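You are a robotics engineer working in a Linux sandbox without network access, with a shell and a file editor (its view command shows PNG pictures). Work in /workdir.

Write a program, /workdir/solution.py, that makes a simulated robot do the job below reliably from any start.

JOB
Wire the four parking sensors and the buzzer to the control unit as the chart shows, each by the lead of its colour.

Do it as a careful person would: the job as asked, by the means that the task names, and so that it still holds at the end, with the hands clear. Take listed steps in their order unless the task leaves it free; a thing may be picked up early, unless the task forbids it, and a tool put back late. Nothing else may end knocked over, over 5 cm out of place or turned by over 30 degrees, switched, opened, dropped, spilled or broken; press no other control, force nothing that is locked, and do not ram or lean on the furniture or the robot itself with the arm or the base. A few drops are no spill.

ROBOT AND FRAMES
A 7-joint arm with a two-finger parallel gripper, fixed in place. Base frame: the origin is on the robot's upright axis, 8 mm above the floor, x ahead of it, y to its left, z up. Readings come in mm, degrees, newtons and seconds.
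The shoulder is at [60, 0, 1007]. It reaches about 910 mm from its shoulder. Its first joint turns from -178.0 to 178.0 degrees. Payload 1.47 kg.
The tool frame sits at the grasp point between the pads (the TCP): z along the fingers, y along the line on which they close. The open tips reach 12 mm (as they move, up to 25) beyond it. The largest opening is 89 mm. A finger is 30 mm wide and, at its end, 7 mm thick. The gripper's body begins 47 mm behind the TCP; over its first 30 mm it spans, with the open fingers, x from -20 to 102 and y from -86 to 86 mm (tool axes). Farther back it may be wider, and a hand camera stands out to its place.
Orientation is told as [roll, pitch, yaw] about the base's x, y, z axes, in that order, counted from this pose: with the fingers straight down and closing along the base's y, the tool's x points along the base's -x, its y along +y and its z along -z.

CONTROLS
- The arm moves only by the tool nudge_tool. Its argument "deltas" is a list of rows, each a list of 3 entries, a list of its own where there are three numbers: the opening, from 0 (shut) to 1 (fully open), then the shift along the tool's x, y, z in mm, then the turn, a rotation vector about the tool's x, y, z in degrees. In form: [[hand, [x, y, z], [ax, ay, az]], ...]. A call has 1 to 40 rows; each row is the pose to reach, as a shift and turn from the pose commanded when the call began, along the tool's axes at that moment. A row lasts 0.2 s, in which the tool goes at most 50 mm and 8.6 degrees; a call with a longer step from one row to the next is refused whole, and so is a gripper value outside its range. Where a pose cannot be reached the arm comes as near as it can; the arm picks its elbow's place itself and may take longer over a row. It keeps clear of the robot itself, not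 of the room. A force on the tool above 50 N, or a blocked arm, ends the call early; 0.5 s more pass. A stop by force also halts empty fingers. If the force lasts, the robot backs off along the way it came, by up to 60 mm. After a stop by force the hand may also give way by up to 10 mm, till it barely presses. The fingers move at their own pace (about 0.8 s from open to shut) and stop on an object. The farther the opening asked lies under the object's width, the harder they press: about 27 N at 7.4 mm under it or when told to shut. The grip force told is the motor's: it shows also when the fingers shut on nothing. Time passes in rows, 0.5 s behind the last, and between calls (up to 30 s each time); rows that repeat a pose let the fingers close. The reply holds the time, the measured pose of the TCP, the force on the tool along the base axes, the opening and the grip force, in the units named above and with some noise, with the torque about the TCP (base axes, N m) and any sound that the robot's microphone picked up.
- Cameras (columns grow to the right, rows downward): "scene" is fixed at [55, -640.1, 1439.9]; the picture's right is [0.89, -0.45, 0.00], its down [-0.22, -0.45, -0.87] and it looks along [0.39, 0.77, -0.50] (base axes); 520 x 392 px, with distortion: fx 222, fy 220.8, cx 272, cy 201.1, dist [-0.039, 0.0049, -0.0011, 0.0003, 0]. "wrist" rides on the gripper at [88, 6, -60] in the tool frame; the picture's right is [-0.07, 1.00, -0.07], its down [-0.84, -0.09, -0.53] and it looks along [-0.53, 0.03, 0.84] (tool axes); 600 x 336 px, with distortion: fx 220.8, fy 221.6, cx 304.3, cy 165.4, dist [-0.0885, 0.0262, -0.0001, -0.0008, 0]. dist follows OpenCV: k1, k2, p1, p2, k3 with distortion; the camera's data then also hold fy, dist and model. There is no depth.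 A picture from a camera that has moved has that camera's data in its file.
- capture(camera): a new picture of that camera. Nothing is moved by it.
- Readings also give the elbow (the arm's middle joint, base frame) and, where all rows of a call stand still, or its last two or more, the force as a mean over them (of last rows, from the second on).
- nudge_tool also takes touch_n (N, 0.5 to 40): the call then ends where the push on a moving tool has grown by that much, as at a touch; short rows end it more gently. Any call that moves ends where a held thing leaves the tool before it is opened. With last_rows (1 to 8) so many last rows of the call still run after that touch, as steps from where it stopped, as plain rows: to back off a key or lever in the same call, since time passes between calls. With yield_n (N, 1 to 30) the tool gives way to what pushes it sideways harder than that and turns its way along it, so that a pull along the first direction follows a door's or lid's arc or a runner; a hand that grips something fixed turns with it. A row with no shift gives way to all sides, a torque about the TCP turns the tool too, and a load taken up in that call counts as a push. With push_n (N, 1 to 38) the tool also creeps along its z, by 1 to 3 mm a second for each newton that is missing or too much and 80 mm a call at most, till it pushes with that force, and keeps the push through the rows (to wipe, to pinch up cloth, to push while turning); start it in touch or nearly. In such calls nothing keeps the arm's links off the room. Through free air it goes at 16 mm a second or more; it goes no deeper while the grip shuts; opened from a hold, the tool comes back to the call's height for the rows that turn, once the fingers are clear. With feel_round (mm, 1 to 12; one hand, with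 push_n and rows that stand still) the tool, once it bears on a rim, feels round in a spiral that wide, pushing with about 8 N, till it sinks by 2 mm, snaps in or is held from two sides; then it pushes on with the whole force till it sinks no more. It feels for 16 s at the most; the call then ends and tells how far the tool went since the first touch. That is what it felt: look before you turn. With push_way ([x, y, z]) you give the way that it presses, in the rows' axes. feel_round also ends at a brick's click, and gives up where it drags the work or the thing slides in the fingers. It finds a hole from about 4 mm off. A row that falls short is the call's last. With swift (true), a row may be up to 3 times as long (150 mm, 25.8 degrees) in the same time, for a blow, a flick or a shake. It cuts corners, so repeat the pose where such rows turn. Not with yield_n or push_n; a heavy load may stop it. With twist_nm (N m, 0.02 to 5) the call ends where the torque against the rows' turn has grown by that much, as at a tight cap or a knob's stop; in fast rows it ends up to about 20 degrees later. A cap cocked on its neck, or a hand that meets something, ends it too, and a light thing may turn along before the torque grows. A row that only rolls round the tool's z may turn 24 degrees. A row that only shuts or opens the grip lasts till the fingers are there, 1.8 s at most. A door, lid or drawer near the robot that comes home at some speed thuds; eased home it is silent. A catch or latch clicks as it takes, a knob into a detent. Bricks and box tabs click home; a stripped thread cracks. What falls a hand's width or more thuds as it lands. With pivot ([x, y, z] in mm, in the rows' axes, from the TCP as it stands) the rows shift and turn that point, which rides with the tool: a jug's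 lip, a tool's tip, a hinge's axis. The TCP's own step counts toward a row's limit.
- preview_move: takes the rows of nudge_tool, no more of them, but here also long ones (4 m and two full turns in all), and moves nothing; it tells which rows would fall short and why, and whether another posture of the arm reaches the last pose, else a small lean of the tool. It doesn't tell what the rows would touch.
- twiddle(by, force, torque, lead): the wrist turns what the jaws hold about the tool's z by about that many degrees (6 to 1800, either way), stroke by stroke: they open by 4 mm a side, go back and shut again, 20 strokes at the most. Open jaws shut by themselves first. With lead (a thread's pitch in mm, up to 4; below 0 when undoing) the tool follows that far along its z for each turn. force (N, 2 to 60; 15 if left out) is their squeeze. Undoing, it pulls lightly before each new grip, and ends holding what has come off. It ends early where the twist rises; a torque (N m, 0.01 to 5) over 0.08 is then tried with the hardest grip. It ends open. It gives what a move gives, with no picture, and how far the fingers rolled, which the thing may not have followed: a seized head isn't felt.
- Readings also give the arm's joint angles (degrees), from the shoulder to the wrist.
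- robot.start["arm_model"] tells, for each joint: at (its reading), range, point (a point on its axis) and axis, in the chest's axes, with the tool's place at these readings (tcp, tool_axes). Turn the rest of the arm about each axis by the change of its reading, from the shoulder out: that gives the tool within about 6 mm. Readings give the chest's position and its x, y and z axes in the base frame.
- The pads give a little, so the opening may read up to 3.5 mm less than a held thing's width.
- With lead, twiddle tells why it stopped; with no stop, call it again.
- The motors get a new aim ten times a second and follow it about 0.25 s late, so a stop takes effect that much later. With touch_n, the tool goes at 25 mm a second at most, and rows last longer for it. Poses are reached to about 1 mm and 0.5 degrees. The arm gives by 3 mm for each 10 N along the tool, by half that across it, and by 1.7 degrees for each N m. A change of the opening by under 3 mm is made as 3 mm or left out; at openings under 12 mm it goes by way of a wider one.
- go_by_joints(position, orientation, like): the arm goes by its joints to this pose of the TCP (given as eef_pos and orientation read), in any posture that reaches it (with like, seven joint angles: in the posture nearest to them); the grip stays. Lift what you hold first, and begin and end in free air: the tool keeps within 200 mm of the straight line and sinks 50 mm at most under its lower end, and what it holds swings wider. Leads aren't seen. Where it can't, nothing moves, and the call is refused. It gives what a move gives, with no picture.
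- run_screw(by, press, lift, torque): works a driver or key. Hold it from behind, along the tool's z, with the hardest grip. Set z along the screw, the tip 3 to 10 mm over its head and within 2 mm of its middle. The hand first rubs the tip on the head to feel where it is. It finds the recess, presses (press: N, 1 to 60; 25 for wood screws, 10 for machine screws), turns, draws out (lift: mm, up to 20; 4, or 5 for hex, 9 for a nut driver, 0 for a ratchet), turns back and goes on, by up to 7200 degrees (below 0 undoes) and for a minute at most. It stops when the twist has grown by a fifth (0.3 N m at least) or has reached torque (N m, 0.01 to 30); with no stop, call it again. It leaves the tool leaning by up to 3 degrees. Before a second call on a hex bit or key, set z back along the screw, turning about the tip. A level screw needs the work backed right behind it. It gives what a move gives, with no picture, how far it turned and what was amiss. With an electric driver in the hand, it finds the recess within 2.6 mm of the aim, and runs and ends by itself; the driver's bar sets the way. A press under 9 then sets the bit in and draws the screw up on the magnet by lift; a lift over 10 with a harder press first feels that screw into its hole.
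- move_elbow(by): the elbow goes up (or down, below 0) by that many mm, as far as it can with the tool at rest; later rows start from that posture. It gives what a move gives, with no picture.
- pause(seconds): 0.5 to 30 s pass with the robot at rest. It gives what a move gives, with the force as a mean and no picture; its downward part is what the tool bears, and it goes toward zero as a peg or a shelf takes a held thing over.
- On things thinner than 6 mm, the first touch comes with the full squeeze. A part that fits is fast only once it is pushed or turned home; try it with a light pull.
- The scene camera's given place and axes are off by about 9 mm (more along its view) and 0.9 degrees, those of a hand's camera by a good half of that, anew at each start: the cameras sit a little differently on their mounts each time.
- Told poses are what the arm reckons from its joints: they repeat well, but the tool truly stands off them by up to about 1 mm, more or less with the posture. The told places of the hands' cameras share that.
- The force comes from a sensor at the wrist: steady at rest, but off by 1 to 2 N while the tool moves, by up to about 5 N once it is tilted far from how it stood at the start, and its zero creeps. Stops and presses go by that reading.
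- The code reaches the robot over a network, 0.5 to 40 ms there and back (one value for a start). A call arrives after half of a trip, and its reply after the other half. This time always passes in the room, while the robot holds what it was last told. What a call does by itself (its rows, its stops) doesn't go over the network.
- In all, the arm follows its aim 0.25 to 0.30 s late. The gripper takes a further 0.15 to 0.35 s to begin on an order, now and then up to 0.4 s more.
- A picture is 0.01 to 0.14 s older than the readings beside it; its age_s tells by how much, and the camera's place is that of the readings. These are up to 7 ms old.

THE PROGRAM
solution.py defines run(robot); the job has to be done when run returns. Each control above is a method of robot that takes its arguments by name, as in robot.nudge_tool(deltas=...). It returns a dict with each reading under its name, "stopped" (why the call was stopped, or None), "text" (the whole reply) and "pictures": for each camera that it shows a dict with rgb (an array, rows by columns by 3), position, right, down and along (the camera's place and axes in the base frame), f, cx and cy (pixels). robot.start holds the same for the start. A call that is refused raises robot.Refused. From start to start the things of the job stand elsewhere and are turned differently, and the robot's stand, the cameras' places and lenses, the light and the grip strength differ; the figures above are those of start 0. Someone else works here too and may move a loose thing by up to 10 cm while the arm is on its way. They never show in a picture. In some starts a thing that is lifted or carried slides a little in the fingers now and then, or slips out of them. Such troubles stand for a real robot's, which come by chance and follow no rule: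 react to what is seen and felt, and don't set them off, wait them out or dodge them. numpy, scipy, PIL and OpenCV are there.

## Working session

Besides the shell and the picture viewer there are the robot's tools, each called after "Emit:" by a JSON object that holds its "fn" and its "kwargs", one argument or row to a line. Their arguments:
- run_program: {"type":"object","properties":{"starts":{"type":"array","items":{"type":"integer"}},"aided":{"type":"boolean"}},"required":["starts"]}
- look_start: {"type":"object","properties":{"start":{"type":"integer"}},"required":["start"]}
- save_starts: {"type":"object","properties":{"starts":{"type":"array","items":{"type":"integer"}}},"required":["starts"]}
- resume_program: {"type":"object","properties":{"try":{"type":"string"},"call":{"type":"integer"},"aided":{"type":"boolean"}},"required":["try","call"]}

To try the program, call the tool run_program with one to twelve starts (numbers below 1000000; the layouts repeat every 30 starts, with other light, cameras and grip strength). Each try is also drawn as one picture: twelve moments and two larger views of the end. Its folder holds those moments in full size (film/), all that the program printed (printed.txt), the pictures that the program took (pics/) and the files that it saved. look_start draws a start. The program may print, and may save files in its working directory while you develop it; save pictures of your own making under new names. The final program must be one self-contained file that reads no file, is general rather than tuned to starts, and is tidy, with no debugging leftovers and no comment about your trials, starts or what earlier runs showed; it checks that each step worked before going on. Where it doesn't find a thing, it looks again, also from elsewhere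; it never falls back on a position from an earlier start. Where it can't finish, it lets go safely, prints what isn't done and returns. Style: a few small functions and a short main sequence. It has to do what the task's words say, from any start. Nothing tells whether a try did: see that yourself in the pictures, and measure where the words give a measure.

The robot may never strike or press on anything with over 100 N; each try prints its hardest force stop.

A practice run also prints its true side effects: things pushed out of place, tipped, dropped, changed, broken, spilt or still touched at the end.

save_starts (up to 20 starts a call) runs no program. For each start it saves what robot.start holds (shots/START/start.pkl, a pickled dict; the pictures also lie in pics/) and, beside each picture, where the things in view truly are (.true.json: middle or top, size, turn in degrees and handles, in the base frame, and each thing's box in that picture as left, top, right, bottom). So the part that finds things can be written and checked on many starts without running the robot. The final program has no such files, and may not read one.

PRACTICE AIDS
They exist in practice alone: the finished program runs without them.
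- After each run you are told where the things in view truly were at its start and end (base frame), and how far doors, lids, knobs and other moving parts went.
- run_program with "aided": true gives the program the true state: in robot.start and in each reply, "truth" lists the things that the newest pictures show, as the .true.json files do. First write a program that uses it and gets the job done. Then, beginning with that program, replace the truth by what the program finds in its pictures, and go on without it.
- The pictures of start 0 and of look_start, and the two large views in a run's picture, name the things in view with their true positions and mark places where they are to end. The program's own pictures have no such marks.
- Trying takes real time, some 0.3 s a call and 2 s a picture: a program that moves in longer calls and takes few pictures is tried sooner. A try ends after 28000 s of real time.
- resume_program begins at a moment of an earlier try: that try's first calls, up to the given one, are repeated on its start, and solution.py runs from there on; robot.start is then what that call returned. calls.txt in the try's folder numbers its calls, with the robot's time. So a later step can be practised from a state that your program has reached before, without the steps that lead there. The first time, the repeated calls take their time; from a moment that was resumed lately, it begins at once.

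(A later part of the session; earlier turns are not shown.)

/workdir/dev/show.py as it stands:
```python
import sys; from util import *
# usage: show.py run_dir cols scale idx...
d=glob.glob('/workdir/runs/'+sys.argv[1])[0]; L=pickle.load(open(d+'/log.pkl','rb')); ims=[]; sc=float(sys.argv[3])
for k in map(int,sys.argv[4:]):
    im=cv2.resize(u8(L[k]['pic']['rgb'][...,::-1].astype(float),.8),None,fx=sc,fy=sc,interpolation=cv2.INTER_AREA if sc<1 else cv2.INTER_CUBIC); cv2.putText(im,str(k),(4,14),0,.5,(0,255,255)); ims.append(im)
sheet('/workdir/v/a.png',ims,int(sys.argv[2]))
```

Emit:
{"fn": "run_program", "kwargs": {
  "starts": [0,1,2,3,4,5,6,7,8,9,10,11],
  "aided": true
}}

```text
start 0: the program ran to its end; ended at 1098 s after 723 calls; force stops 0; side effects: none; picture: runs/017_start0/film.png
truly, at the start (base frame, mm): red lead middle [485.0, 432.0, 734.0]; red plug middle [530.0, 276.0, 739.0], turned 125.0 degrees; red plug middle [566.0, 298.0, 739.0], turned 156.0 degrees; yellow lead middle [606.0, 330.0, 734.0]; yellow plug middle [540.0, 181.0, 739.0], turned 67.0 degrees; green lead middle [584.0, -155.0, 734.0]; green plug middle [547.0, 18.0, 739.0], turned -90.0 degrees; green plug middle [595.0, -31.0, 739.0], turned -135.0 degrees; blue lead middle [465.0, -96.0, 734.0]; blue plug middle [435.0, 34.0, 739.0], turned -39.0 degrees; blue plug middle [479.0, 76.0, 739.0], turned -60.0 degrees; white lead middle [533.0, 273.0, 737.0]; white plug middle [427.0, 160.0, 739.0], turned -149.0 degrees; white plug middle [458.0, 132.0, 739.0], turned 52.0 degrees
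truly, at the end (base frame, mm): red lead middle [546.0, 299.0, 751.0]; yellow lead middle [600.0, 297.0, 751.0]; green lead middle [527.0, -150.0, 741.0]; green plug middle [632.0, -70.0, 775.0], turned 72.0 degrees; green plug middle [602.0, -15.0, 739.0], turned 160.0 degrees; blue lead middle [472.0, -148.0, 743.0]; blue plug middle [433.0, 36.0, 739.0], turned 150.0 degrees; blue plug middle [618.0, -190.0, 776.0], turned 80.0 degrees; white lead middle [558.0, 196.0, 754.0]; white plug middle [643.0, 20.0, 777.0], turned 82.0 degrees
missing {'E', 'A'}
clock 1098 calls 723
{'CONNECT': 20, 'MISS': 4, 'pinch': 12, 'lay': 3, 'TROUBLE': 12} 1433 s 53 cpu

start 1: the program ran to its end; ended at 38 s after 17 calls; force stops 0; side effects: none; picture: runs/017_start1/film.png
truly, at the start (base frame, mm): red lead middle [541.0, -366.0, 733.0]; red plug middle [389.0, -431.0, 738.0], turned 111.0 degrees; red plug middle [454.0, -499.0, 738.0], turned -108.0 degrees; yellow lead middle [453.0, -588.0, 735.0]; yellow plug middle [329.0, -551.0, 739.0], turned 124.0 degrees; yellow plug middle [295.0, -592.0, 738.0], turned -146.0 degrees; green lead middle [25.0, -504.0, 737.0]; green plug middle [179.0, -533.0, 738.0], turned -121.0 degrees; green plug middle [151.0, -602.0, 738.0], turned -140.0 degrees; blue lead middle [56.0, -482.0, 736.0]; blue plug middle [205.0, -425.0, 738.0], turned 133.0 degrees; blue plug middle [216.0, -465.0, 738.0], turned 137.0 degrees; white lead middle [460.0, -338.0, 735.0]; white plug middle [336.0, -405.0, 739.0], turned 174.0 degrees; white plug middle [294.0, -352.0, 738.0], turned 119.0 degrees
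truly, at the end (base frame, mm): red lead middle [541.0, -366.0, 733.0]; red plug middle [389.0, -431.0, 738.0], turned 111.0 degrees; red plug middle [454.0, -499.0, 738.0], turned -108.0 degrees; yellow lead middle [453.0, -588.0, 735.0]; yellow plug middle [329.0, -551.0, 739.0], turned 124.0 degrees; yellow plug middle [295.0, -592.0, 738.0], turned -146.0 degrees; green lead middle [25.0, -504.0, 737.0]; green plug middle [179.0, -533.0, 738.0], turned -121.0 degrees; green plug middle [151.0, -602.0, 738.0], turned -140.0 degrees; blue lead middle [56.0, -482.0, 736.0]; blue plug middle [205.0, -425.0, 738.0], turned 133.0 degrees; blue plug middle [216.0, -465.0, 738.0], turned 137.0 degrees; white lead middle [460.0, -338.0, 735.0]; white plug middle [336.0, -405.0, 739.0], turned 174.0 degrees; white plug middle [294.0, -352.0, 738.0], turned 119.0 degrees
there; nothing moved

During handling of the above exception, another exception occurred:

Traceback (most recent call last):
  File "solution.py", line 941, in run
    try: _run(_Spy(robot))
         ~~~~^^^^^^^^^^^^^
  File "solution.py", line 900, in run
    spot_bumper(arm)
    ~~~~~~~~~~~^^^^^
  File "solution.py", line 472, in spot_bumper
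    arm.travel(Pose(Pose(arm.shoulder, bearing).at([370, 0, 95]), bearing + 22 * side, 8))
    ~~~~~~~~~~^^^^^^^^^^^^^^^^^^^^^^^^^^^^^^^^^^^^^^^^^^^^^^^^^^^^^^^^^^^^^^^^^^^^^^^^^^^^
  File "solution.py", line 316, in travel
    self.move(*way)
    ~~~~~~~~~^^^^^^
  File "solution.py", line 280, in move
    return self.follow(poses + poses[-1:], **limits)
           ~~~~~~~~~~~^^^^^^^^^^^^^^^^^^^^^^^^^^^^^^
  File "solution.py", line 274, in follow
    raise Trouble("the arm falls short of a pose")
<run_path>.Trouble: the arm falls short of a pose

clock 38 calls 17
{} 29 s 2 cpu

start 2: the program ran to its end; ended at 782 s after 513 calls; force stops 0; side effects: none; picture: runs/017_start2/film.png
truly, at the start (base frame, mm): red lead middle [225.0, 604.0, 754.0]; red plug middle [294.0, 462.0, 757.0], turned 22.0 degrees; red plug middle [331.0, 481.0, 757.0], turned 79.0 degrees; yellow lead middle [274.0, 637.0, 752.0]; yellow plug middle [370.0, 510.0, 757.0], turned 49.0 degrees; yellow plug middle [400.0, 539.0, 757.0], turned 35.0 degrees; green lead middle [553.0, 259.0, 752.0]; green plug middle [459.0, 381.0, 757.0], turned -86.0 degrees; green plug middle [505.0, 418.0, 757.0], turned 119.0 degrees; blue lead middle [465.0, 230.0, 752.0]; blue plug middle [343.0, 324.0, 757.0], turned -74.0 degrees; blue plug middle [379.0, 368.0, 757.0], turned 25.0 degrees; white lead middle [199.0, 578.0, 753.0]; white plug middle [217.0, 424.0, 757.0], turned -154.0 degrees; white plug middle [261.0, 426.0, 757.0], turned -165.0 degrees
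truly, at the end (base frame, mm): red lead middle [245.0, 547.0, 765.0]; red plug middle [427.0, 533.0, 794.0], turned 130.0 degrees; red plug middle [275.0, 722.0, 794.0], turned -54.0 degrees; yellow lead middle [301.0, 553.0, 768.0]; yellow plug middle [350.0, 628.0, 794.0], turned -171.0 degrees; yellow plug middle [468.0, 483.0, 794.0], turned 130.0 degrees; green lead middle [400.0, 363.0, 764.0]; green plug middle [601.0, 317.0, 794.0], turned 122.0 degrees; green plug middle [407.0, 558.0, 794.0], turned -83.0 degrees; blue lead middle [473.0, 259.0, 766.0]; blue plug middle [487.0, 458.0, 793.0], turned 118.0 degrees; blue plug middle [676.0, 224.0, 794.0], turned 45.0 degrees; white lead middle [381.0, 360.0, 769.0]; white plug middle [447.0, 508.0, 794.0], turned 140.0 degrees; white plug middle [545.0, 387.0, 794.0], turned 128.0 degrees
missing set()
clock 781 calls 513
{'CONNECT': 12, 'pinch': 2, 'lay': 2} 1116 s 34 cpu

start 3: the program ran to its end; ended at 39 s after 17 calls; force stops 0; side effects: none; picture: runs/017_start3/film.png
truly, at the start (base frame, mm): red lead middle [584.0, 60.0, 736.0]; red plug middle [528.0, -112.0, 739.0], turned 93.0 degrees; red plug middle [581.0, -68.0, 741.0], turned -122.0 degrees; yellow lead middle [619.0, 106.0, 735.0]; yellow plug middle [611.0, -46.0, 739.0], turned -91.0 degrees; yellow plug middle [682.0, -48.0, 739.0], turned 134.0 degrees; green lead middle [644.0, -329.0, 735.0]; green plug middle [627.0, -171.0, 739.0], turned -102.0 degrees; green plug middle [669.0, -170.0, 739.0], turned -164.0 degrees; blue lead middle [570.0, -289.0, 736.0]; blue plug middle [483.0, -137.0, 739.0], turned 34.0 degrees; blue plug middle [531.0, -158.0, 739.0], turned 30.0 degrees; white lead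 middle [457.0, -9.0, 734.0]; white plug middle [400.0, -179.0, 739.0], turned 62.0 degrees; white plug middle [454.0, -145.0, 739.0], turned -77.0 degrees
truly, at the end (base frame, mm): red lead middle [584.0, 60.0, 736.0]; red plug middle [528.0, -112.0, 739.0], turned 93.0 degrees; red plug middle [581.0, -68.0, 741.0], turned -122.0 degrees; yellow lead middle [619.0, 106.0, 735.0]; yellow plug middle [611.0, -46.0, 739.0], turned -91.0 degrees; yellow plug middle [682.0, -48.0, 739.0], turned 134.0 degrees; green lead middle [644.0, -329.0, 735.0]; green plug middle [627.0, -171.0, 739.0], turned -102.0 degrees; green plug middle [669.0, -170.0, 739.0], turned -164.0 degrees; blue lead middle [570.0, -289.0, 736.0]; blue plug middle [483.0, -137.0, 739.0], turned 34.0 degrees; blue plug middle [531.0, -158.0, 739.0], turned 30.0 degrees; white lead middle [457.0, -9.0, 734.0]; white plug middle [400.0, -179.0, 739.0], turned 62.0 degrees; white plug middle [454.0, -145.0, 739.0], turned -77.0 degrees
there; nothing moved

During handling of the above exception, another exception occurred:

Traceback (most recent call last):
  File "solution.py", line 941, in run
    try: _run(_Spy(robot))
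         ~~~~^^^^^^^^^^^^^
  File "solution.py", line 900, in run
    spot_bumper(arm)
    ~~~~~~~~~~~^^^^^
  File "solution.py", line 472, in spot_bumper
    arm.travel(Pose(Pose(arm.shoulder, bearing).at([370, 0, 95]), bearing + 22 * side, 8))
    ~~~~~~~~~~^^^^^^^^^^^^^^^^^^^^^^^^^^^^^^^^^^^^^^^^^^^^^^^^^^^^^^^^^^^^^^^^^^^^^^^^^^^^
  File "solution.py", line 316, in travel
    self.move(*way)
    ~~~~~~~~~^^^^^^
  File "solution.py", line 280, in move
    return self.follow(poses + poses[-1:], **limits)
           ~~~~~~~~~~~^^^^^^^^^^^^^^^^^^^^^^^^^^^^^^
  File "solution.py", line 274, in follow
    raise Trouble("the arm falls short of a pose")
<run_path>.Trouble: the arm falls short of a pose

clock 39 calls 17
{} 30 s 2 cpu

start 4: the program ran to its end; ended at 5 s after 2 calls; force stops 0; side effects: none; picture: runs/017_start4/film.png
truly, at the start (base frame, mm): red lead middle [297.0, 443.0, 745.0]; red plug middle [414.0, 337.0, 749.0], turned -110.0 degrees; red plug middle [440.0, 370.0, 749.0], turned -157.0 degrees; yellow lead middle [283.0, 491.0, 747.0]; yellow plug middle [410.0, 432.0, 750.0], turned 23.0 degrees; yellow plug middle [447.0, 477.0, 749.0], turned 56.0 degrees; green lead middle [694.0, 282.0, 744.0]; green plug middle [564.0, 323.0, 749.0], turned 25.0 degrees; green plug middle [543.0, 352.0, 749.0], turned -49.0 degrees; blue lead middle [635.0, 132.0, 745.0]; blue plug middle [568.0, 229.0, 750.0], turned -146.0 degrees; blue plug middle [553.0, 264.0, 749.0], turned -7.0 degrees; white lead middle [188.0, 490.0, 745.0]; white plug middle [267.0, 350.0, 749.0], turned 102.0 degrees; white plug middle [279.0, 362.0, 749.0], turned -46.0 degrees
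truly, at the end (base frame, mm): red lead middle [297.0, 443.0, 745.0]; red plug middle [414.0, 337.0, 749.0], turned -110.0 degrees; red plug middle [440.0, 370.0, 749.0], turned -157.0 degrees; yellow lead middle [283.0, 491.0, 747.0]; yellow plug middle [410.0, 432.0, 750.0], turned 23.0 degrees; yellow plug middle [447.0, 477.0, 749.0], turned 56.0 degrees; green lead middle [694.0, 282.0, 744.0]; green plug middle [564.0, 323.0, 749.0], turned 25.0 degrees; green plug middle [543.0, 352.0, 749.0], turned -49.0 degrees; blue lead middle [635.0, 132.0, 745.0]; blue plug middle [568.0, 229.0, 750.0], turned -146.0 degrees; blue plug middle [553.0, 264.0, 749.0], turned -7.0 degrees; white lead middle [188.0, 490.0, 745.0]; white plug middle [267.0, 350.0, 749.0], turned 102.0 degrees; white plug middle [279.0, 362.0, 749.0], turned -46.0 degrees
:
  File "solution.py", line 941, in run
    try: _run(_Spy(robot))
         ~~~~^^^^^^^^^^^^^
  File "solution.py", line 900, in run
    spot_bumper(arm)
    ~~~~~~~~~~~^^^^^
  File "solution.py", line 472, in spot_bumper
    arm.travel(Pose(Pose(arm.shoulder, bearing).at([370, 0, 95]), bearing + 22 * side, 8))
    ~~~~~~~~~~^^^^^^^^^^^^^^^^^^^^^^^^^^^^^^^^^^^^^^^^^^^^^^^^^^^^^^^^^^^^^^^^^^^^^^^^^^^^
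  File "solution.py", line 306, in travel
    self.reach(start)
    ~~~~~~~~~~^^^^^^^
  File "solution.py", line 283, in reach
    if not self.move(*goals, **limits):
           ~~~~~~~~~^^^^^^^^^^^^^^^^^^
  File "solution.py", line 280, in move
    return self.follow(poses + poses[-1:], **limits)
           ~~~~~~~~~~~^^^^^^^^^^^^^^^^^^^^^^^^^^^^^^
  File "solution.py", line 274, in follow
    raise Trouble("the arm falls short of a pose")
<run_path>.Trouble: the arm falls short of a pose

clock 5 calls 2
{} 3 s 0 cpu

start 5: the program ran to its end; ended at 1179 s after 730 calls; force stops 0; side effects: none; picture: runs/017_start5/film.png
truly, at the start (base frame, mm): red lead middle [410.0, 619.0, 747.0]; red plug middle [398.0, 472.0, 751.0], turned -114.0 degrees; red plug middle [428.0, 460.0, 751.0], turned 112.0 degrees; yellow lead middle [512.0, 488.0, 746.0]; yellow plug middle [550.0, 319.0, 751.0], turned -157.0 degrees; yellow plug middle [549.0, 358.0, 751.0], turned -8.0 degrees; green lead middle [573.0, 123.0, 746.0]; green plug middle [498.0, 251.0, 751.0], turned -98.0 degrees; green plug middle [551.0, 283.0, 751.0], turned 47.0 degrees; blue lead middle [362.0, 189.0, 746.0]; blue plug middle [310.0, 364.0, 751.0], turned 143.0 degrees; blue plug middle [412.0, 321.0, 751.0], turned -121.0 degrees; white lead middle [359.0, 502.0, 746.0]; white plug middle [365.0, 365.0, 751.0], turned -96.0 degrees; white plug middle [456.0, 363.0, 751.0], turned 22.0 degrees
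truly, at the end (base frame, mm): red lead middle [321.0, 652.0, 747.0]; red plug middle [410.0, 496.0, 751.0], turned -26.0 degrees; red plug middle [338.0, 519.0, 751.0], turned -141.0 degrees; yellow lead middle [416.0, 469.0, 755.0]; yellow plug middle [559.0, 535.0, 787.0], turned -103.0 degrees; yellow plug middle [556.0, 400.0, 752.0], turned -83.0 degrees; green plug middle [522.0, -3.0, 751.0], turned -2.0 degrees; blue lead middle [490.0, -164.0, 756.0]; white lead middle [383.0, 454.0, 752.0]; white plug middle [361.0, 337.0, 751.0], turned 153.0 degrees; white plug middle [567.0, 380.0, 788.0], turned 96.0 degrees
missing {'A', 'B', 'D', 'E', 'sensor 3', 'buzzer', 'sensor 1'}
clock 1180 calls 730
{'CONNECT': 20, 'pinch': 16, 'TROUBLE': 11, 'lay': 9, 'MISS': 7} 1586 s 60 cpu

start 6: the program ran to its end; ended at 1044 s after 680 calls; force stops 0; side effects: none; picture: runs/017_start6/film.png
truly, at the start (base frame, mm): red lead middle [688.0, 92.0, 740.0]; red plug middle [570.0, 10.0, 745.0], turned -171.0 degrees; red plug middle [597.0, -51.0, 745.0], turned -116.0 degrees; yellow lead middle [639.0, -127.0, 740.0]; yellow plug middle [470.0, -191.0, 745.0], turned -3.0 degrees; yellow plug middle [528.0, -181.0, 745.0], turned -95.0 degrees; green lead middle [399.0, -374.0, 740.0]; green plug middle [524.0, -260.0, 745.0], turned 20.0 degrees; green plug middle [533.0, -307.0, 745.0], turned -164.0 degrees; blue lead middle [280.0, -386.0, 740.0]; blue plug middle [355.0, -258.0, 745.0], turned -61.0 degrees; blue plug middle [390.0, -261.0, 745.0], turned -46.0 degrees; white lead middle [469.0, -9.0, 740.0]; white plug middle [375.0, -102.0, 745.0], turned -152.0 degrees; white plug middle [431.0, -174.0, 745.0], turned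 -97.0 degrees
truly, at the end (base frame, mm): red lead middle [636.0, -18.0, 758.0]; red plug middle [796.0, -6.0, 782.0], turned -135.0 degrees; red plug middle [639.0, -191.0, 782.0], turned 151.0 degrees; yellow lead middle [660.0, -85.0, 755.0]; yellow plug middle [719.0, -98.0, 783.0], turned -137.0 degrees; yellow plug middle [597.0, -239.0, 783.0], turned 53.0 degrees; green lead middle [498.0, -267.0, 766.0]; green plug middle [459.0, -401.0, 783.0], turned 48.0 degrees; green plug middle [660.0, -167.0, 783.0], turned 169.0 degrees; blue lead middle [390.0, -293.0, 753.0]; blue plug middle [381.0, -493.0, 782.0], turned -37.0 degrees; blue plug middle [576.0, -264.0, 783.0], turned -133.0 degrees; white lead middle [460.0, -169.0, 753.0]; white plug middle [517.0, -333.0, 783.0], turned 51.0 degrees; white plug middle [618.0, -215.0, 782.0], turned 97.0 degrees
missing set()
clock 1043 calls 680
{'CONNECT': 16, 'pinch': 5, 'TROUBLE': 4, 'MISS': 8, 'lay': 2} 1377 s 45 cpu

start 7: the program ran to its end; ended at 40 s after 17 calls; force stops 0; side effects: none; picture: runs/017_start7/film.png
truly, at the start (base frame, mm): red lead middle [348.0, 482.0, 739.0]; red plug middle [338.0, 330.0, 744.0], turned -138.0 degrees; red plug middle [389.0, 323.0, 744.0], turned -65.0 degrees; yellow lead middle [441.0, 440.0, 756.0]; yellow plug middle [452.0, 285.0, 744.0], turned 150.0 degrees; yellow plug middle [492.0, 297.0, 744.0], turned 97.0 degrees; green lead middle [691.0, 95.0, 739.0]; green plug middle [545.0, 142.0, 744.0], turned -45.0 degrees; green plug middle [551.0, 185.0, 744.0], turned 147.0 degrees; blue lead middle [467.0, 6.0, 739.0]; blue plug middle [402.0, 154.0, 744.0], turned -178.0 degrees; blue plug middle [443.0, 161.0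, 744.0], turned -39.0 degrees; white lead middle [240.0, 337.0, 739.0]; white plug middle [307.0, 213.0, 744.0], turned -103.0 degrees; white plug middle [347.0, 204.0, 744.0], turned 160.0 degrees
truly, at the end (base frame, mm): red lead middle [348.0, 482.0, 739.0]; red plug middle [338.0, 330.0, 744.0], turned -138.0 degrees; red plug middle [389.0, 323.0, 744.0], turned -65.0 degrees; yellow lead middle [441.0, 440.0, 756.0]; yellow plug middle [452.0, 285.0, 744.0], turned 150.0 degrees; yellow plug middle [492.0, 297.0, 744.0], turned 97.0 degrees; green lead middle [691.0, 95.0, 739.0]; green plug middle [545.0, 142.0, 744.0], turned -45.0 degrees; green plug middle [551.0, 185.0, 744.0], turned 147.0 degrees; blue lead middle [467.0, 6.0, 739.0]; blue plug middle [402.0, 154.0, 744.0], turned -178.0 degrees; blue plug middle [443.0, 161.0, 744.0], turned -39.0 degrees; white lead middle [240.0, 337.0, 739.0]; white plug middle [307.0, 213.0, 744.0], turned -103.0 degrees; white plug middle [347.0, 204.0, 744.0], turned 160.0 degrees
there; nothing moved

During handling of the above exception, another exception occurred:

Traceback (most recent call last):
  File "solution.py", line 941, in run
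    try: _run(_Spy(robot))
         ~~~~^^^^^^^^^^^^^
  File "solution.py", line 900, in run
    spot_bumper(arm)
    ~~~~~~~~~~~^^^^^
  File "solution.py", line 472, in spot_bumper
    arm.travel(Pose(Pose(arm.shoulder, bearing).at([370, 0, 95]), bearing + 22 * side, 8))
    ~~~~~~~~~~^^^^^^^^^^^^^^^^^^^^^^^^^^^^^^^^^^^^^^^^^^^^^^^^^^^^^^^^^^^^^^^^^^^^^^^^^^^^
  File "solution.py", line 316, in travel
    self.move(*way)
    ~~~~~~~~~^^^^^^
  File "solution.py", line 280, in move
    return self.follow(poses + poses[-1:], **limits)
           ~~~~~~~~~~~^^^^^^^^^^^^^^^^^^^^^^^^^^^^^^
  File "solution.py", line 274, in follow
    raise Trouble("the arm falls short of a pose")
<run_path>.Trouble: the arm falls short of a pose

clock 40 calls 17
{} 30 s 2 cpu

start 8: the program ran to its end; ended at 4 s after 2 calls; force stops 0; side effects: none; picture: runs/017_start8/film.png
truly, at the start (base frame, mm): red lead middle [508.0, 562.0, 744.0]; red plug middle [406.0, 426.0, 749.0], turned 166.0 degrees; red plug middle [522.0, 400.0, 749.0], turned -33.0 degrees; yellow lead middle [576.0, 478.0, 745.0]; yellow plug middle [548.0, 329.0, 749.0], turned -106.0 degrees; yellow plug middle [575.0, 315.0, 749.0], turned 118.0 degrees; green lead middle [528.0, 107.0, 744.0]; green plug middle [508.0, 273.0, 749.0], turned 133.0 degrees; green plug middle [549.0, 251.0, 749.0], turned -141.0 degrees; blue lead middle [446.0, 58.0, 744.0]; blue plug middle [434.0, 179.0, 749.0], turned -87.0 degrees; blue plug middle [473.0, 242.0, 749.0], turned 72.0 degrees; white lead middle [316.0, 394.0, 726.0]; white plug middle [331.0, 237.0, 749.0], turned -161.0 degrees; white plug middle [371.0, 251.0, 749.0], turned -159.0 degrees
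truly, at the end (base frame, mm): red lead middle [508.0, 562.0, 744.0]; red plug middle [406.0, 426.0, 749.0], turned 166.0 degrees; red plug middle [522.0, 400.0, 749.0], turned -33.0 degrees; yellow lead middle [576.0, 478.0, 745.0]; yellow plug middle [548.0, 329.0, 749.0], turned -106.0 degrees; yellow plug middle [575.0, 315.0, 749.0], turned 118.0 degrees; green lead middle [528.0, 107.0, 744.0]; green plug middle [508.0, 273.0, 749.0], turned 133.0 degrees; green plug middle [549.0, 251.0, 749.0], turned -141.0 degrees; blue lead middle [446.0, 58.0, 744.0]; blue plug middle [434.0, 179.0, 749.0], turned -87.0 degrees; blue plug middle [473.0, 242.0, 749.0], turned 72.0 degrees; white lead middle [316.0, 394.0, 726.0]; white plug middle [331.0, 237.0, 749.0], turned -161.0 degrees; white plug middle [371.0, 251.0, 749.0], turned -159.0 degrees
:
  File "solution.py", line 941, in run
    try: _run(_Spy(robot))
         ~~~~^^^^^^^^^^^^^
  File "solution.py", line 900, in run
    spot_bumper(arm)
    ~~~~~~~~~~~^^^^^
  File "solution.py", line 472, in spot_bumper
    arm.travel(Pose(Pose(arm.shoulder, bearing).at([370, 0, 95]), bearing + 22 * side, 8))
    ~~~~~~~~~~^^^^^^^^^^^^^^^^^^^^^^^^^^^^^^^^^^^^^^^^^^^^^^^^^^^^^^^^^^^^^^^^^^^^^^^^^^^^
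  File "solution.py", line 306, in travel
    self.reach(start)
    ~~~~~~~~~~^^^^^^^
  File "solution.py", line 283, in reach
    if not self.move(*goals, **limits):
           ~~~~~~~~~^^^^^^^^^^^^^^^^^^
  File "solution.py", line 280, in move
    return self.follow(poses + poses[-1:], **limits)
           ~~~~~~~~~~~^^^^^^^^^^^^^^^^^^^^^^^^^^^^^^
  File "solution.py", line 274, in follow
    raise Trouble("the arm falls short of a pose")
<run_path>.Trouble: the arm falls short of a pose

clock 4 calls 2
{} 3 s 0 cpu

start 9: the program ran to its end; ended at 18 s after 8 calls; force stops 0; side effects: none; picture: runs/017_start9/film.png
truly, at the start (base frame, mm): red lead middle [656.0, -57.0, 752.0]; red plug middle [511.0, -131.0, 757.0], turned -141.0 degrees; red plug middle [547.0, -146.0, 757.0], turned -107.0 degrees; yellow lead middle [696.0, -120.0, 752.0]; yellow plug middle [575.0, -199.0, 757.0], turned -88.0 degrees; yellow plug middle [587.0, -240.0, 757.0], turned -64.0 degrees; green lead middle [448.0, -401.0, 769.0]; green plug middle [514.0, -251.0, 757.0], turned 108.0 degrees; green plug middle [523.0, -293.0, 757.0], turned 137.0 degrees; blue lead middle [404.0, -363.0, 752.0]; blue plug middle [430.0, -205.0, 757.0], turned 157.0 degrees; blue plug middle [470.0, -217.0, 757.0], turned 19.0 degrees; white lead middle [538.0, -21.0, 752.0]; white plug middle [390.0, -144.0, 757.0], turned 79.0 degrees; white plug middle [476.0, -73.0, 757.0], turned 113.0 degrees
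truly, at the end (base frame, mm): red lead middle [656.0, -57.0, 752.0]; red plug middle [511.0, -131.0, 757.0], turned -141.0 degrees; red plug middle [547.0, -146.0, 757.0], turned -107.0 degrees; yellow lead middle [696.0, -120.0, 752.0]; yellow plug middle [575.0, -199.0, 757.0], turned -88.0 degrees; yellow plug middle [587.0, -240.0, 757.0], turned -64.0 degrees; green lead middle [448.0, -401.0, 769.0]; green plug middle [514.0, -251.0, 757.0], turned 108.0 degrees; green plug middle [523.0, -293.0, 757.0], turned 137.0 degrees; blue lead middle [404.0, -363.0, 752.0]; blue plug middle [430.0, -205.0, 757.0], turned 157.0 degrees; blue plug middle [470.0, -217.0, 757.0], turned 19.0 degrees; white lead middle [538.0, -21.0, 752.0]; white plug middle [390.0, -144.0, 757.0], turned 79.0 degrees; white plug middle [476.0, -73.0, 757.0], turned 113.0 degrees
:
  File "solution.py", line 941, in run
    try: _run(_Spy(robot))
         ~~~~^^^^^^^^^^^^^
  File "solution.py", line 900, in run
    spot_bumper(arm)
    ~~~~~~~~~~~^^^^^
  File "solution.py", line 472, in spot_bumper
    arm.travel(Pose(Pose(arm.shoulder, bearing).at([370, 0, 95]), bearing + 22 * side, 8))
    ~~~~~~~~~~^^^^^^^^^^^^^^^^^^^^^^^^^^^^^^^^^^^^^^^^^^^^^^^^^^^^^^^^^^^^^^^^^^^^^^^^^^^^
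  File "solution.py", line 306, in travel
    self.reach(start)
    ~~~~~~~~~~^^^^^^^
  File "solution.py", line 283, in reach
    if not self.move(*goals, **limits):
           ~~~~~~~~~^^^^^^^^^^^^^^^^^^
  File "solution.py", line 280, in move
    return self.follow(poses + poses[-1:], **limits)
           ~~~~~~~~~~~^^^^^^^^^^^^^^^^^^^^^^^^^^^^^^
  File "solution.py", line 274, in follow
    raise Trouble("the arm falls short of a pose")
<run_path>.Trouble: the arm falls short of a pose

clock 18 calls 8
{} 15 s 2 cpu

start 10: the program ran to its end; ended at 1128 s after 723 calls; force stops 0; side effects: none; picture: runs/017_start10/film.png
truly, at the start (base frame, mm): red lead middle [554.0, -7.0, 748.0]; red plug middle [516.0, -136.0, 751.0], turned -67.0 degrees; red plug middle [556.0, -180.0, 751.0], turned -95.0 degrees; yellow lead middle [606.0, 37.0, 747.0]; yellow plug middle [569.0, -118.0, 751.0], turned -96.0 degrees; yellow plug middle [610.0, -124.0, 751.0], turned 85.0 degrees; green lead middle [568.0, -382.0, 746.0]; green plug middle [551.0, -226.0, 751.0], turned 50.0 degrees; green plug middle [608.0, -226.0, 751.0], turned -161.0 degrees; blue lead middle [499.0, -440.0, 747.0]; blue plug middle [398.0, -321.0, 751.0], turned -25.0 degrees; blue plug middle [513.0, -267.0, 751.0], turned -55.0 degrees; white lead middle [461.0, -70.0, 746.0]; white plug middle [354.0, -194.0, 751.0], turned -95.0 degrees; white plug middle [409.0, -207.0, 751.0], turned -48.0 degrees
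truly, at the end (base frame, mm): red lead middle [546.0, -72.0, 774.0]; red plug middle [651.0, 103.0, 789.0], turned 80.0 degrees; red plug middle [550.0, -320.0, 751.0], turned 1.0 degrees; yellow lead middle [523.0, -129.0, 770.0]; yellow plug middle [639.0, -205.0, 789.0], turned -32.0 degrees; yellow plug middle [646.0, -17.0, 788.0], turned 92.0 degrees; green lead middle [540.0, -444.0, 749.0]; green plug middle [631.0, -417.0, 787.0], turned 12.0 degrees; green plug middle [595.0, -271.0, 751.0], turned 49.0 degrees; blue lead middle [504.0, -380.0, 758.0]; blue plug middle [638.0, -236.0, 788.0], turned 43.0 degrees; white lead middle [514.0, -206.0, 768.0]; white plug middle [641.0, -172.0, 788.0], turned -89.0 degrees; white plug middle [635.0, -327.0, 788.0], turned 95.0 degrees
missing {'A', 'B'}
clock 1128 calls 723
{'CONNECT': 20, 'pinch': 12, 'lay': 4, 'MISS': 2, 'TROUBLE': 10} 1527 s 47 cpu

start 11: the program ran to its end; ended at 18 s after 8 calls; force stops 0; side effects: none; picture: runs/017_start11/film.png
truly, at the start (base frame, mm): red lead middle [468.0, 534.0, 740.0]; red plug middle [385.0, 406.0, 744.0], turned -146.0 degrees; red plug middle [439.0, 379.0, 744.0], turned -137.0 degrees; yellow lead middle [484.0, 476.0, 739.0]; yellow plug middle [460.0, 327.0, 744.0], turned 32.0 degrees; yellow plug middle [499.0, 314.0, 744.0], turned 104.0 degrees; green lead middle [453.0, 52.0, 741.0]; green plug middle [456.0, 229.0, 744.0], turned -100.0 degrees; green plug middle [525.0, 177.0, 744.0], turned -167.0 degrees; blue lead middle [424.0, 68.0, 739.0]; blue plug middle [362.0, 220.0, 744.0], turned -136.0 degrees; blue plug middle [416.0, 218.0, 744.0], turned 131.0 degrees; white lead middle [241.0, 428.0, 739.0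]; white plug middle [258.0, 267.0, 744.0], turned 162.0 degrees; white plug middle [353.0, 309.0, 744.0], turned -106.0 degrees
truly, at the end (base frame, mm): red lead middle [468.0, 534.0, 740.0]; red plug middle [385.0, 406.0, 744.0], turned -146.0 degrees; red plug middle [439.0, 379.0, 744.0], turned -137.0 degrees; yellow lead middle [484.0, 476.0, 739.0]; yellow plug middle [460.0, 327.0, 744.0], turned 32.0 degrees; yellow plug middle [499.0, 314.0, 744.0], turned 104.0 degrees; green lead middle [453.0, 52.0, 741.0]; green plug middle [456.0, 229.0, 744.0], turned -100.0 degrees; green plug middle [525.0, 177.0, 744.0], turned -167.0 degrees; blue lead middle [424.0, 68.0, 739.0]; blue plug middle [362.0, 220.0, 744.0], turned -136.0 degrees; blue plug middle [416.0, 218.0, 744.0], turned 131.0 degrees; white lead middle [241.0, 428.0, 739.0]; white plug middle [258.0, 267.0, 744.0], turned 162.0 degrees; white plug middle [353.0, 309.0, 744.0], turned -106.0 degrees
:
  File "solution.py", line 941, in run
    try: _run(_Spy(robot))
         ~~~~^^^^^^^^^^^^^
  File "solution.py", line 900, in run
    spot_bumper(arm)
    ~~~~~~~~~~~^^^^^
  File "solution.py", line 472, in spot_bumper
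    arm.travel(Pose(Pose(arm.shoulder, bearing).at([370, 0, 95]), bearing + 22 * side, 8))
    ~~~~~~~~~~^^^^^^^^^^^^^^^^^^^^^^^^^^^^^^^^^^^^^^^^^^^^^^^^^^^^^^^^^^^^^^^^^^^^^^^^^^^^
  File "solution.py", line 306, in travel
    self.reach(start)
    ~~~~~~~~~~^^^^^^^
  File "solution.py", line 283, in reach
    if not self.move(*goals, **limits):
           ~~~~~~~~~^^^^^^^^^^^^^^^^^^
  File "solution.py", line 280, in move
    return self.follow(poses + poses[-1:], **limits)
           ~~~~~~~~~~~^^^^^^^^^^^^^^^^^^^^^^^^^^^^^^
  File "solution.py", line 274, in follow
    raise Trouble("the arm falls short of a pose")
<run_path>.Trouble: the arm falls short of a pose

clock 18 calls 8
{} 14 s 2 cpu
```

```bash
cd /workdir; cat > dev/lg.sh <<'E'
#!/bin/bash
# lg.sh run_start [from to]
awk -v a=${2:-0} -v b=${3:-99999} '$1>=a && $1<=b' /workdir/runs/$1/log.txt | grep -v -E " (${X:-push|ease|hover|carry|end|seated}) " | sed -E 's/ c[0-9]+ / /; s/ -?0.0 -?0.0\]/]/g; s/ (7.5|25.5|70.0)\]/]/g; s/\.0([] ])/\1/g; s/<\[4.2 0 -22.9\] \[0 -12 0\]>/g12/; s/([0-9][0-9])\.[0-9]([] ])/\1\2/g; s/[][]//g; s/the force on the tool changed.*/touch/' | cut -c1-130
E
chmod +x dev/lg.sh; dev/lg.sh 017_start0; echo; dev/lg.sh 017_start5
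```

```text
  79 #14 CONNECT green sensor 3 -54 -208 0 (<-108 -166 115> <-56 -209 130>)
  84 #15 grasp <-107 -166 115> g12 27
 105 #16 inhand <4.2 0 -23 0 -12 0> 0.1 -0.3 1.3 0
 141 #21 CONNECT red sensor 1 -122 116 0 (<-121 114 -55> <-155 89 -55>)
 149 #22 grasp <-122 113 -57> <2.4 0 -26 0 -24 0> 27
 171 #23 inhand <2.6 0 -26 0 -24 0> 1.5 -0.3 0.9 0
 178 #23 MISS
 214 #28 CONNECT yellow sensor 2 -94 6 0 (<-93 1 -85> <-134 -4 -85>)
 220 #29 grasp <-93 1 -83> g12 27
 239 #30 inhand <4.4 0 -23 0 -12 0> 1.4 -0 0.9 0
 274 #35 CONNECT blue sensor 4 -222 -162 0 (<-183 -117 80> <-222 -162 80>)
 283 #36 grasp <-182 -117 80> g12 27
 309 #37 inhand <4 0 -23 0 -12 0> 1.1 -0.8 1.4 0
 350 #42 CONNECT blue E 8 -394 0 ()
 350 #42 pinch 12.79 (<-97 -331 320> 13.00 <210 0>)
 368 #42 lay <-231 -185 -39 0.2 0> -70 -320 70
 372 #42 TROUBLE stopped in row 3: touch
 401 #47 CONNECT yellow D -134 2 0 (<-133 -1 -85>)
 406 #48 grasp <-133 -1.5 -85> g12 27
 423 #49 inhand <4.5 -0 -23 0 -12 0> 0.5 -0.4 0.9 0
 431 #49 MISS
 477 #54 CONNECT blue E -2 -396 0 ()
 477 #54 pinch 12.29 (<-60 -360 330> 13.00 <177 0>)
 498 #54 TROUBLE the fingers did not get it
 524 #59 CONNECT red B 8 296 0 ()
 524 #59 pinch 23.81 (<-172 301 350> 13.00 <-243 180>)
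 537 #59 lay <-118 -163 -89 0.4 0> -120 80 68
 545 #59 TROUBLE stopped in row 6: touch
 581 #64 CONNECT blue E 6 -396 0 ()
 581 #64 pinch 11.07 (<-106 -320 500> 13.00 <-224 180>)
 593 #64 lay <-241 -185 139> -70 -330
 597 #64 TROUBLE stopped in row 3: touch
 624 #69 CONNECT red B -160 76 0 (<-159 74 -60>)
 629 #70 grasp <-160 74 -62> g12 27
 649 #71 inhand <5.2 -0 -23 0 -12 0> 1.9 -0.6 1.1 0
 656 #71 MISS
 689 #76 CONNECT green A -50 -190 0 (<-50 -193 85>)
 689 #76 pinch 3.51 (<-53 -227 80> 13.00 <37 0>)
 697 #76 TROUBLE stopped in row 2: touch
 718 #81 CONNECT green A -50 -190 0 (<-50 -193 85>)
 718 #81 pinch 3.58 (<-53 -228 260> 13.00 <-38 180>)
 730 #81 TROUBLE stopped in row 2: touch
 751 #86 CONNECT white C -178 4 0 (<-179 1 -115> <-248 14 -120>)
 758 #87 grasp <-178 2.4 -115> g12 27
 778 #88 inhand <4.2 -0 -23 0 -12 0> 2.3 -0.5 1.6 1
 812 #93 CONNECT green A -50 -190 0 (<-50 -193 85>)
 812 #93 pinch 3.62 (<-53 -228 260> 13.00 <-38 180>)
 825 #93 TROUBLE stopped in row 2: touch
 846 #98 CONNECT green A -50 -190 0 (<-50 -193 85>)
 846 #98 pinch 3.53 (<-53 -228 80> 13.00 <38 0>)
 853 #98 TROUBLE stopped in row 2: touch
 883 #103 CONNECT blue E 0 -394 0 ()
 883 #103 pinch 10.99 (<-56 -359 330> 13.00 <161 0>)
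 903 #103 TROUBLE the fingers did not get it
 928 #108 CONNECT green A -50 -190 0 (<-49 -193 85>)
 928 #108 pinch 3.67 (<-54 -231 80> 13.00 <41 0>)
 935 #108 TROUBLE stopped in row 2: touch
 965 #113 CONNECT blue E 8 -394 0 ()
 965 #113 pinch 11.09 (<-53 -361 330> 13.00 <166 0>)
 984 #113 TROUBLE the fingers did not get it
1010 #118 CONNECT white buzzer -254 12 0 (<-254 9 -105>)
1015 #119 grasp <-253 9.8 -107> g12 27
1039 #120 inhand <4.5 0 -23 0 -12 0> 2.4 -0.8 1.2 0
1047 #120 MISS
1081 #125 CONNECT green A -50 -190 0 (<-49 -193 85>)
1081 #125 pinch 3.88 (<-55 -236 260> 13.00 <-46 180>)
1093 #125 TROUBLE stopped in row 2: touch

  73 #13 CONNECT green sensor 3 -32 -98 0 (<-33 -96 105> <-87 -125 140>)
  73 #13 pinch 0.72 (<-87 -125 35 50> 42 <0 0 -28 90>)
  93 #13 TROUBLE the fingers did not get it
 119 #18 CONNECT green sensor 3 -32 -100 0 (<-33 -97 105> <-79 -122 130>)
 119 #18 pinch 2.76 (<-83 -125 35 40 12 0> 42 <-0.6 -0 -27 90>)
 137 #18 lay <-122 -84 60 12 0> -120 -80 42
 170 #23 CONNECT yellow sensor 2 -34 -24 0 (<-34 -60 -70> <-32 -21 -95>)
 170 #23 pinch 4.05 (<-28 -21 36 -5 12 0> 42 <-9.6 -0 -27 -90>)
 181 #23 TROUBLE the fingers came down on something
 207 #28 CONNECT yellow sensor 2 -34 -26 0 (<-34 -61 -75> <-31 -21 -95>)
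 207 #28 pinch 4.24 (<-64 29 290> 13.00 <55 0>)
 222 #28 lay <-118 81 -70> -100 30
 256 #33 CONNECT green sensor 3 -32 -94 0 (<-33 -91 115> <-106 -90 -30>)
 262 #34 grasp <-108 -89 -32> g12 27
 283 #35 inhand <4.2 -0 -22 0 -12 0> -14 0.1 0.2 0
 301 #35 MISS
 316 #35 MISS
 331 #35 MISS
 347 #35 MISS
 363 #35 MISS
 380 #35 MISS
 394 #35 MISS
 398 #35 lay <-117 -143 91 -20 12 0> -108 -146
 433 #40 CONNECT red sensor 1 -146 78 0 (<-172 91 -100> <-149 86 -80>)
 433 #40 pinch 1.53 (<-180 92 35 -10> 42 <9 -0 -28 -90>)
 450 #40 TROUBLE the fingers did not get it
 476 #45 CONNECT red sensor 1 -162 96 0 (<-168 99 -85> <-150 87 -80>)
 476 #45 pinch 1.21 (<-177 98 35 -175> 42 <-9 0 -28 90>)
 494 #45 TROUBLE the fingers did not get it
 518 #50 CONNECT blue sensor 4 -170 -54 0 (<-170 -53 115>)
 526 #51 grasp <-169 -52 115> g12 27
 555 #52 inhand <4.1 -0 -22 0 -12 0> 1.4 -0.2 -0.2 0
 594 #57 CONNECT green sensor 3 -14 -172 0 (<-16 -169 110>)
 594 #57 pinch 16.55 (<-49 -350 410> 13.00 <-178 180>)
 607 #57 TROUBLE stopped in row 2: touch
 631 #62 CONNECT red sensor 1 -162 102 0 (<-150 87 -85> <-168 107 -85>)
 631 #62 pinch 1.27 (<-177 106 35 5> 42 <9 -0 -28 -90>)
 646 #62 TROUBLE the fingers did not get it
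 674 #67 CONNECT yellow sensor 2 -32 -20 0 (<-85 -10 -65> <-31 -20 -75>)
 679 #68 grasp <-85 -9.5 -65> g12 27
 700 #69 inhand <4.2 -0 -22 0 -12 0> -0.7 1.1 -0.4 0
 740 #74 CONNECT yellow D 8 178 0 ()
 740 #74 pinch 8.59 (<-77 137 110> 13.00 <157 0>)
 755 #74 TROUBLE the fingers came down on something
 779 #79 CONNECT green sensor 3 -16 -172 0 (<-16 -169 110>)
 779 #79 pinch 19.84 (<-91 -201 90> 13.00 <446 0>)
 798 #79 lay <-225 -668 69 -0.1 0> -70 -250 69
 853 #84 CONNECT blue E 8 -406 0 ()
 853 #84 pinch 14.74 (<-99 -443 70> 13.00 <305 0>)
 864 #84 lay <-355 -564 50> -160 -330
 868 #84 TROUBLE stopped in row 3: touch
 900 #89 CONNECT blue E 8 -408 0 ()
 900 #89 pinch 14.33 (<-101 -427 240> 13.00 <-305 180>)
 918 #89 lay <-356 -225 -200 -0.1 0> -70 -330 70
 923 #89 TROUBLE stopped in row 4: touch
 951 #94 CONNECT yellow D -32 -18 0 (<-31 -19 -75>)
 951 #94 pinch 0.96 (<-36 -20 35 15 12 0> 42 <-0.6 -0 -27 -90>)
 966 #94 lay <-95 -51 15 12 0> -90 -50 42
1000 #99 CONNECT red sensor 1 -162 108 0 (<-150 91 -80> <-164 112 135>)
1000 #99 pinch 7.13 (<-161 205 260> 13.00 <104 0>)
1013 #99 lay <-322 279 -59 0.2 0> -270 190 70
1050 #104 CONNECT white C -128 -12 0 (<-127 -11 -60>)
1050 #104 pinch 1.43 (<-134 -15 35 -150> 42 <-9 -0 -28 90>)
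1067 #104 TROUBLE the fingers did not get it
1091 #109 CONNECT white C -130 -4 0 (<-128 -4 -55>)
1097 #110 grasp <-128 -2.7 -59> <3.5 0 -24 0 -18 0> 27
1114 #111 inhand <3 0 -23 0 -18 0> 2.2 0.7 1.1 0
1154 #116 CONNECT yellow D 8 176 0 ()
1154 #116 pinch 8.66 (<-81 149 20> 13.00 <145 0>)
1166 #116 lay <-235 190 -0.2> -90 190
1170 #116 TROUBLE stopped in row 3: touch
```

```bash
cd /workdir; X='hover|carry|seated' dev/lg.sh 017_start0 171 192 | head -20; X='hover|carry' dev/lg.sh 017_start0 325 345; X='hover|carry|seated|end' dev/lg.sh 017_start0 1039 1048;  grep -n -E 'did not get|came down' runs/017_start5/log.txt | awk '{print $3}' | while read c; do grep -B2 "^$c " runs/017_start5/moves.txt | cut -c1-100; done; cd dev; python3 show.py 017_start5 3 0.9 12 17 31 32 39 103
```

```text
 171 #23 inhand <2.6 0 -26 0 -24 0> 1.5 -0.3 0.9 0
 174 #23 push -0.6 -0.1 -0.1 -1.2 274 44 False
 175 #23 push -3.4 -0.2 0.3 -0.1 275 44 False
 176 #23 push -10 -3.3 3.3 -0 275 44 False
 177 #23 push -15 -5.4 4.4 0.3 275 44 False
 178 #23 ease 1.2 0.5 -1 0.4 275 44
 178 #23 MISS
 181 #23 push -0.1 0.2 -0.2 -1.7 274 48 False
 182 #23 push -3.3 -0.5 0.3 -0.4 275 47 False
 183 #23 push -6.7 -0.3 0.7 0.6 275 46 False
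 184 #23 push -10 -2.8 1.3 2 275 46 False
 185 #23 push -14 -3.7 2.7 2.8 275 46 False
 186 #23 push -19 -5.6 2.8 3.7 275 45 False
 187 #23 push -17 -3.3 0.5 5.8 275 45 False
 188 #23 push -21 -4.4 1.9 7.9 275 46 True
 190 #23 ease 2.6 2.6 -1.5 8.1 275 46
 331 #39 seated B=0.00 1*=1.00 D=0.00 2*=0.96 A=0.00 3*=0.75 E=0.00 4*=0.57 C=0.03 r=0.00
 331 #39 end red 0.78 -164 106 12
 331 #39 end yellow 0.71 -134 2 12
 331 #39 end green 0.78 -50 -190 12
 331 #39 end blue 0.95 8 -394 12
 331 #39 end white 0.75 -186 4 12
 331 #39 end white 0.75 -222 80 12
1039 #120 inhand <4.5 0 -23 0 -12 0> 2.4 -0.8 1.2 0
1043 #120 push -0.5 0.6 -0.1 -1.3 -155 45 False
1044 #120 push -4.4 0.4 1 0.1 -155 44 False
1045 #120 push -10 0.3 3.8 0.3 -155 44 False
1046 #120 push -18 -0.2 5.7 0.2 -155 44 False
1047 #120 ease 0.3 -0.2 -0.8 -0.5 -154 45
1047 #120 MISS
c652 nudge 5 1064 <[-135.5 -15.8 35.6] [-149.9 0.1 0.4]> [0.8 -0.0 0.3] 43.2 [ 42  26   1 115  -1  3
c653 nudge 2 1065 <[-134.6 -14.8 38.7] [-149.8 -0.4 0.0]> [0.3 -0.1 6.1] 0.0 [ 42  26   1 115  -1  3
c654 nudge 2 1067 <[-134.8 -14.9 38.8] [-149.8 -0.4 0.0]> [0.9 -0.1 -0.1] 42.0 [ 42  26   1 116  -1 
```

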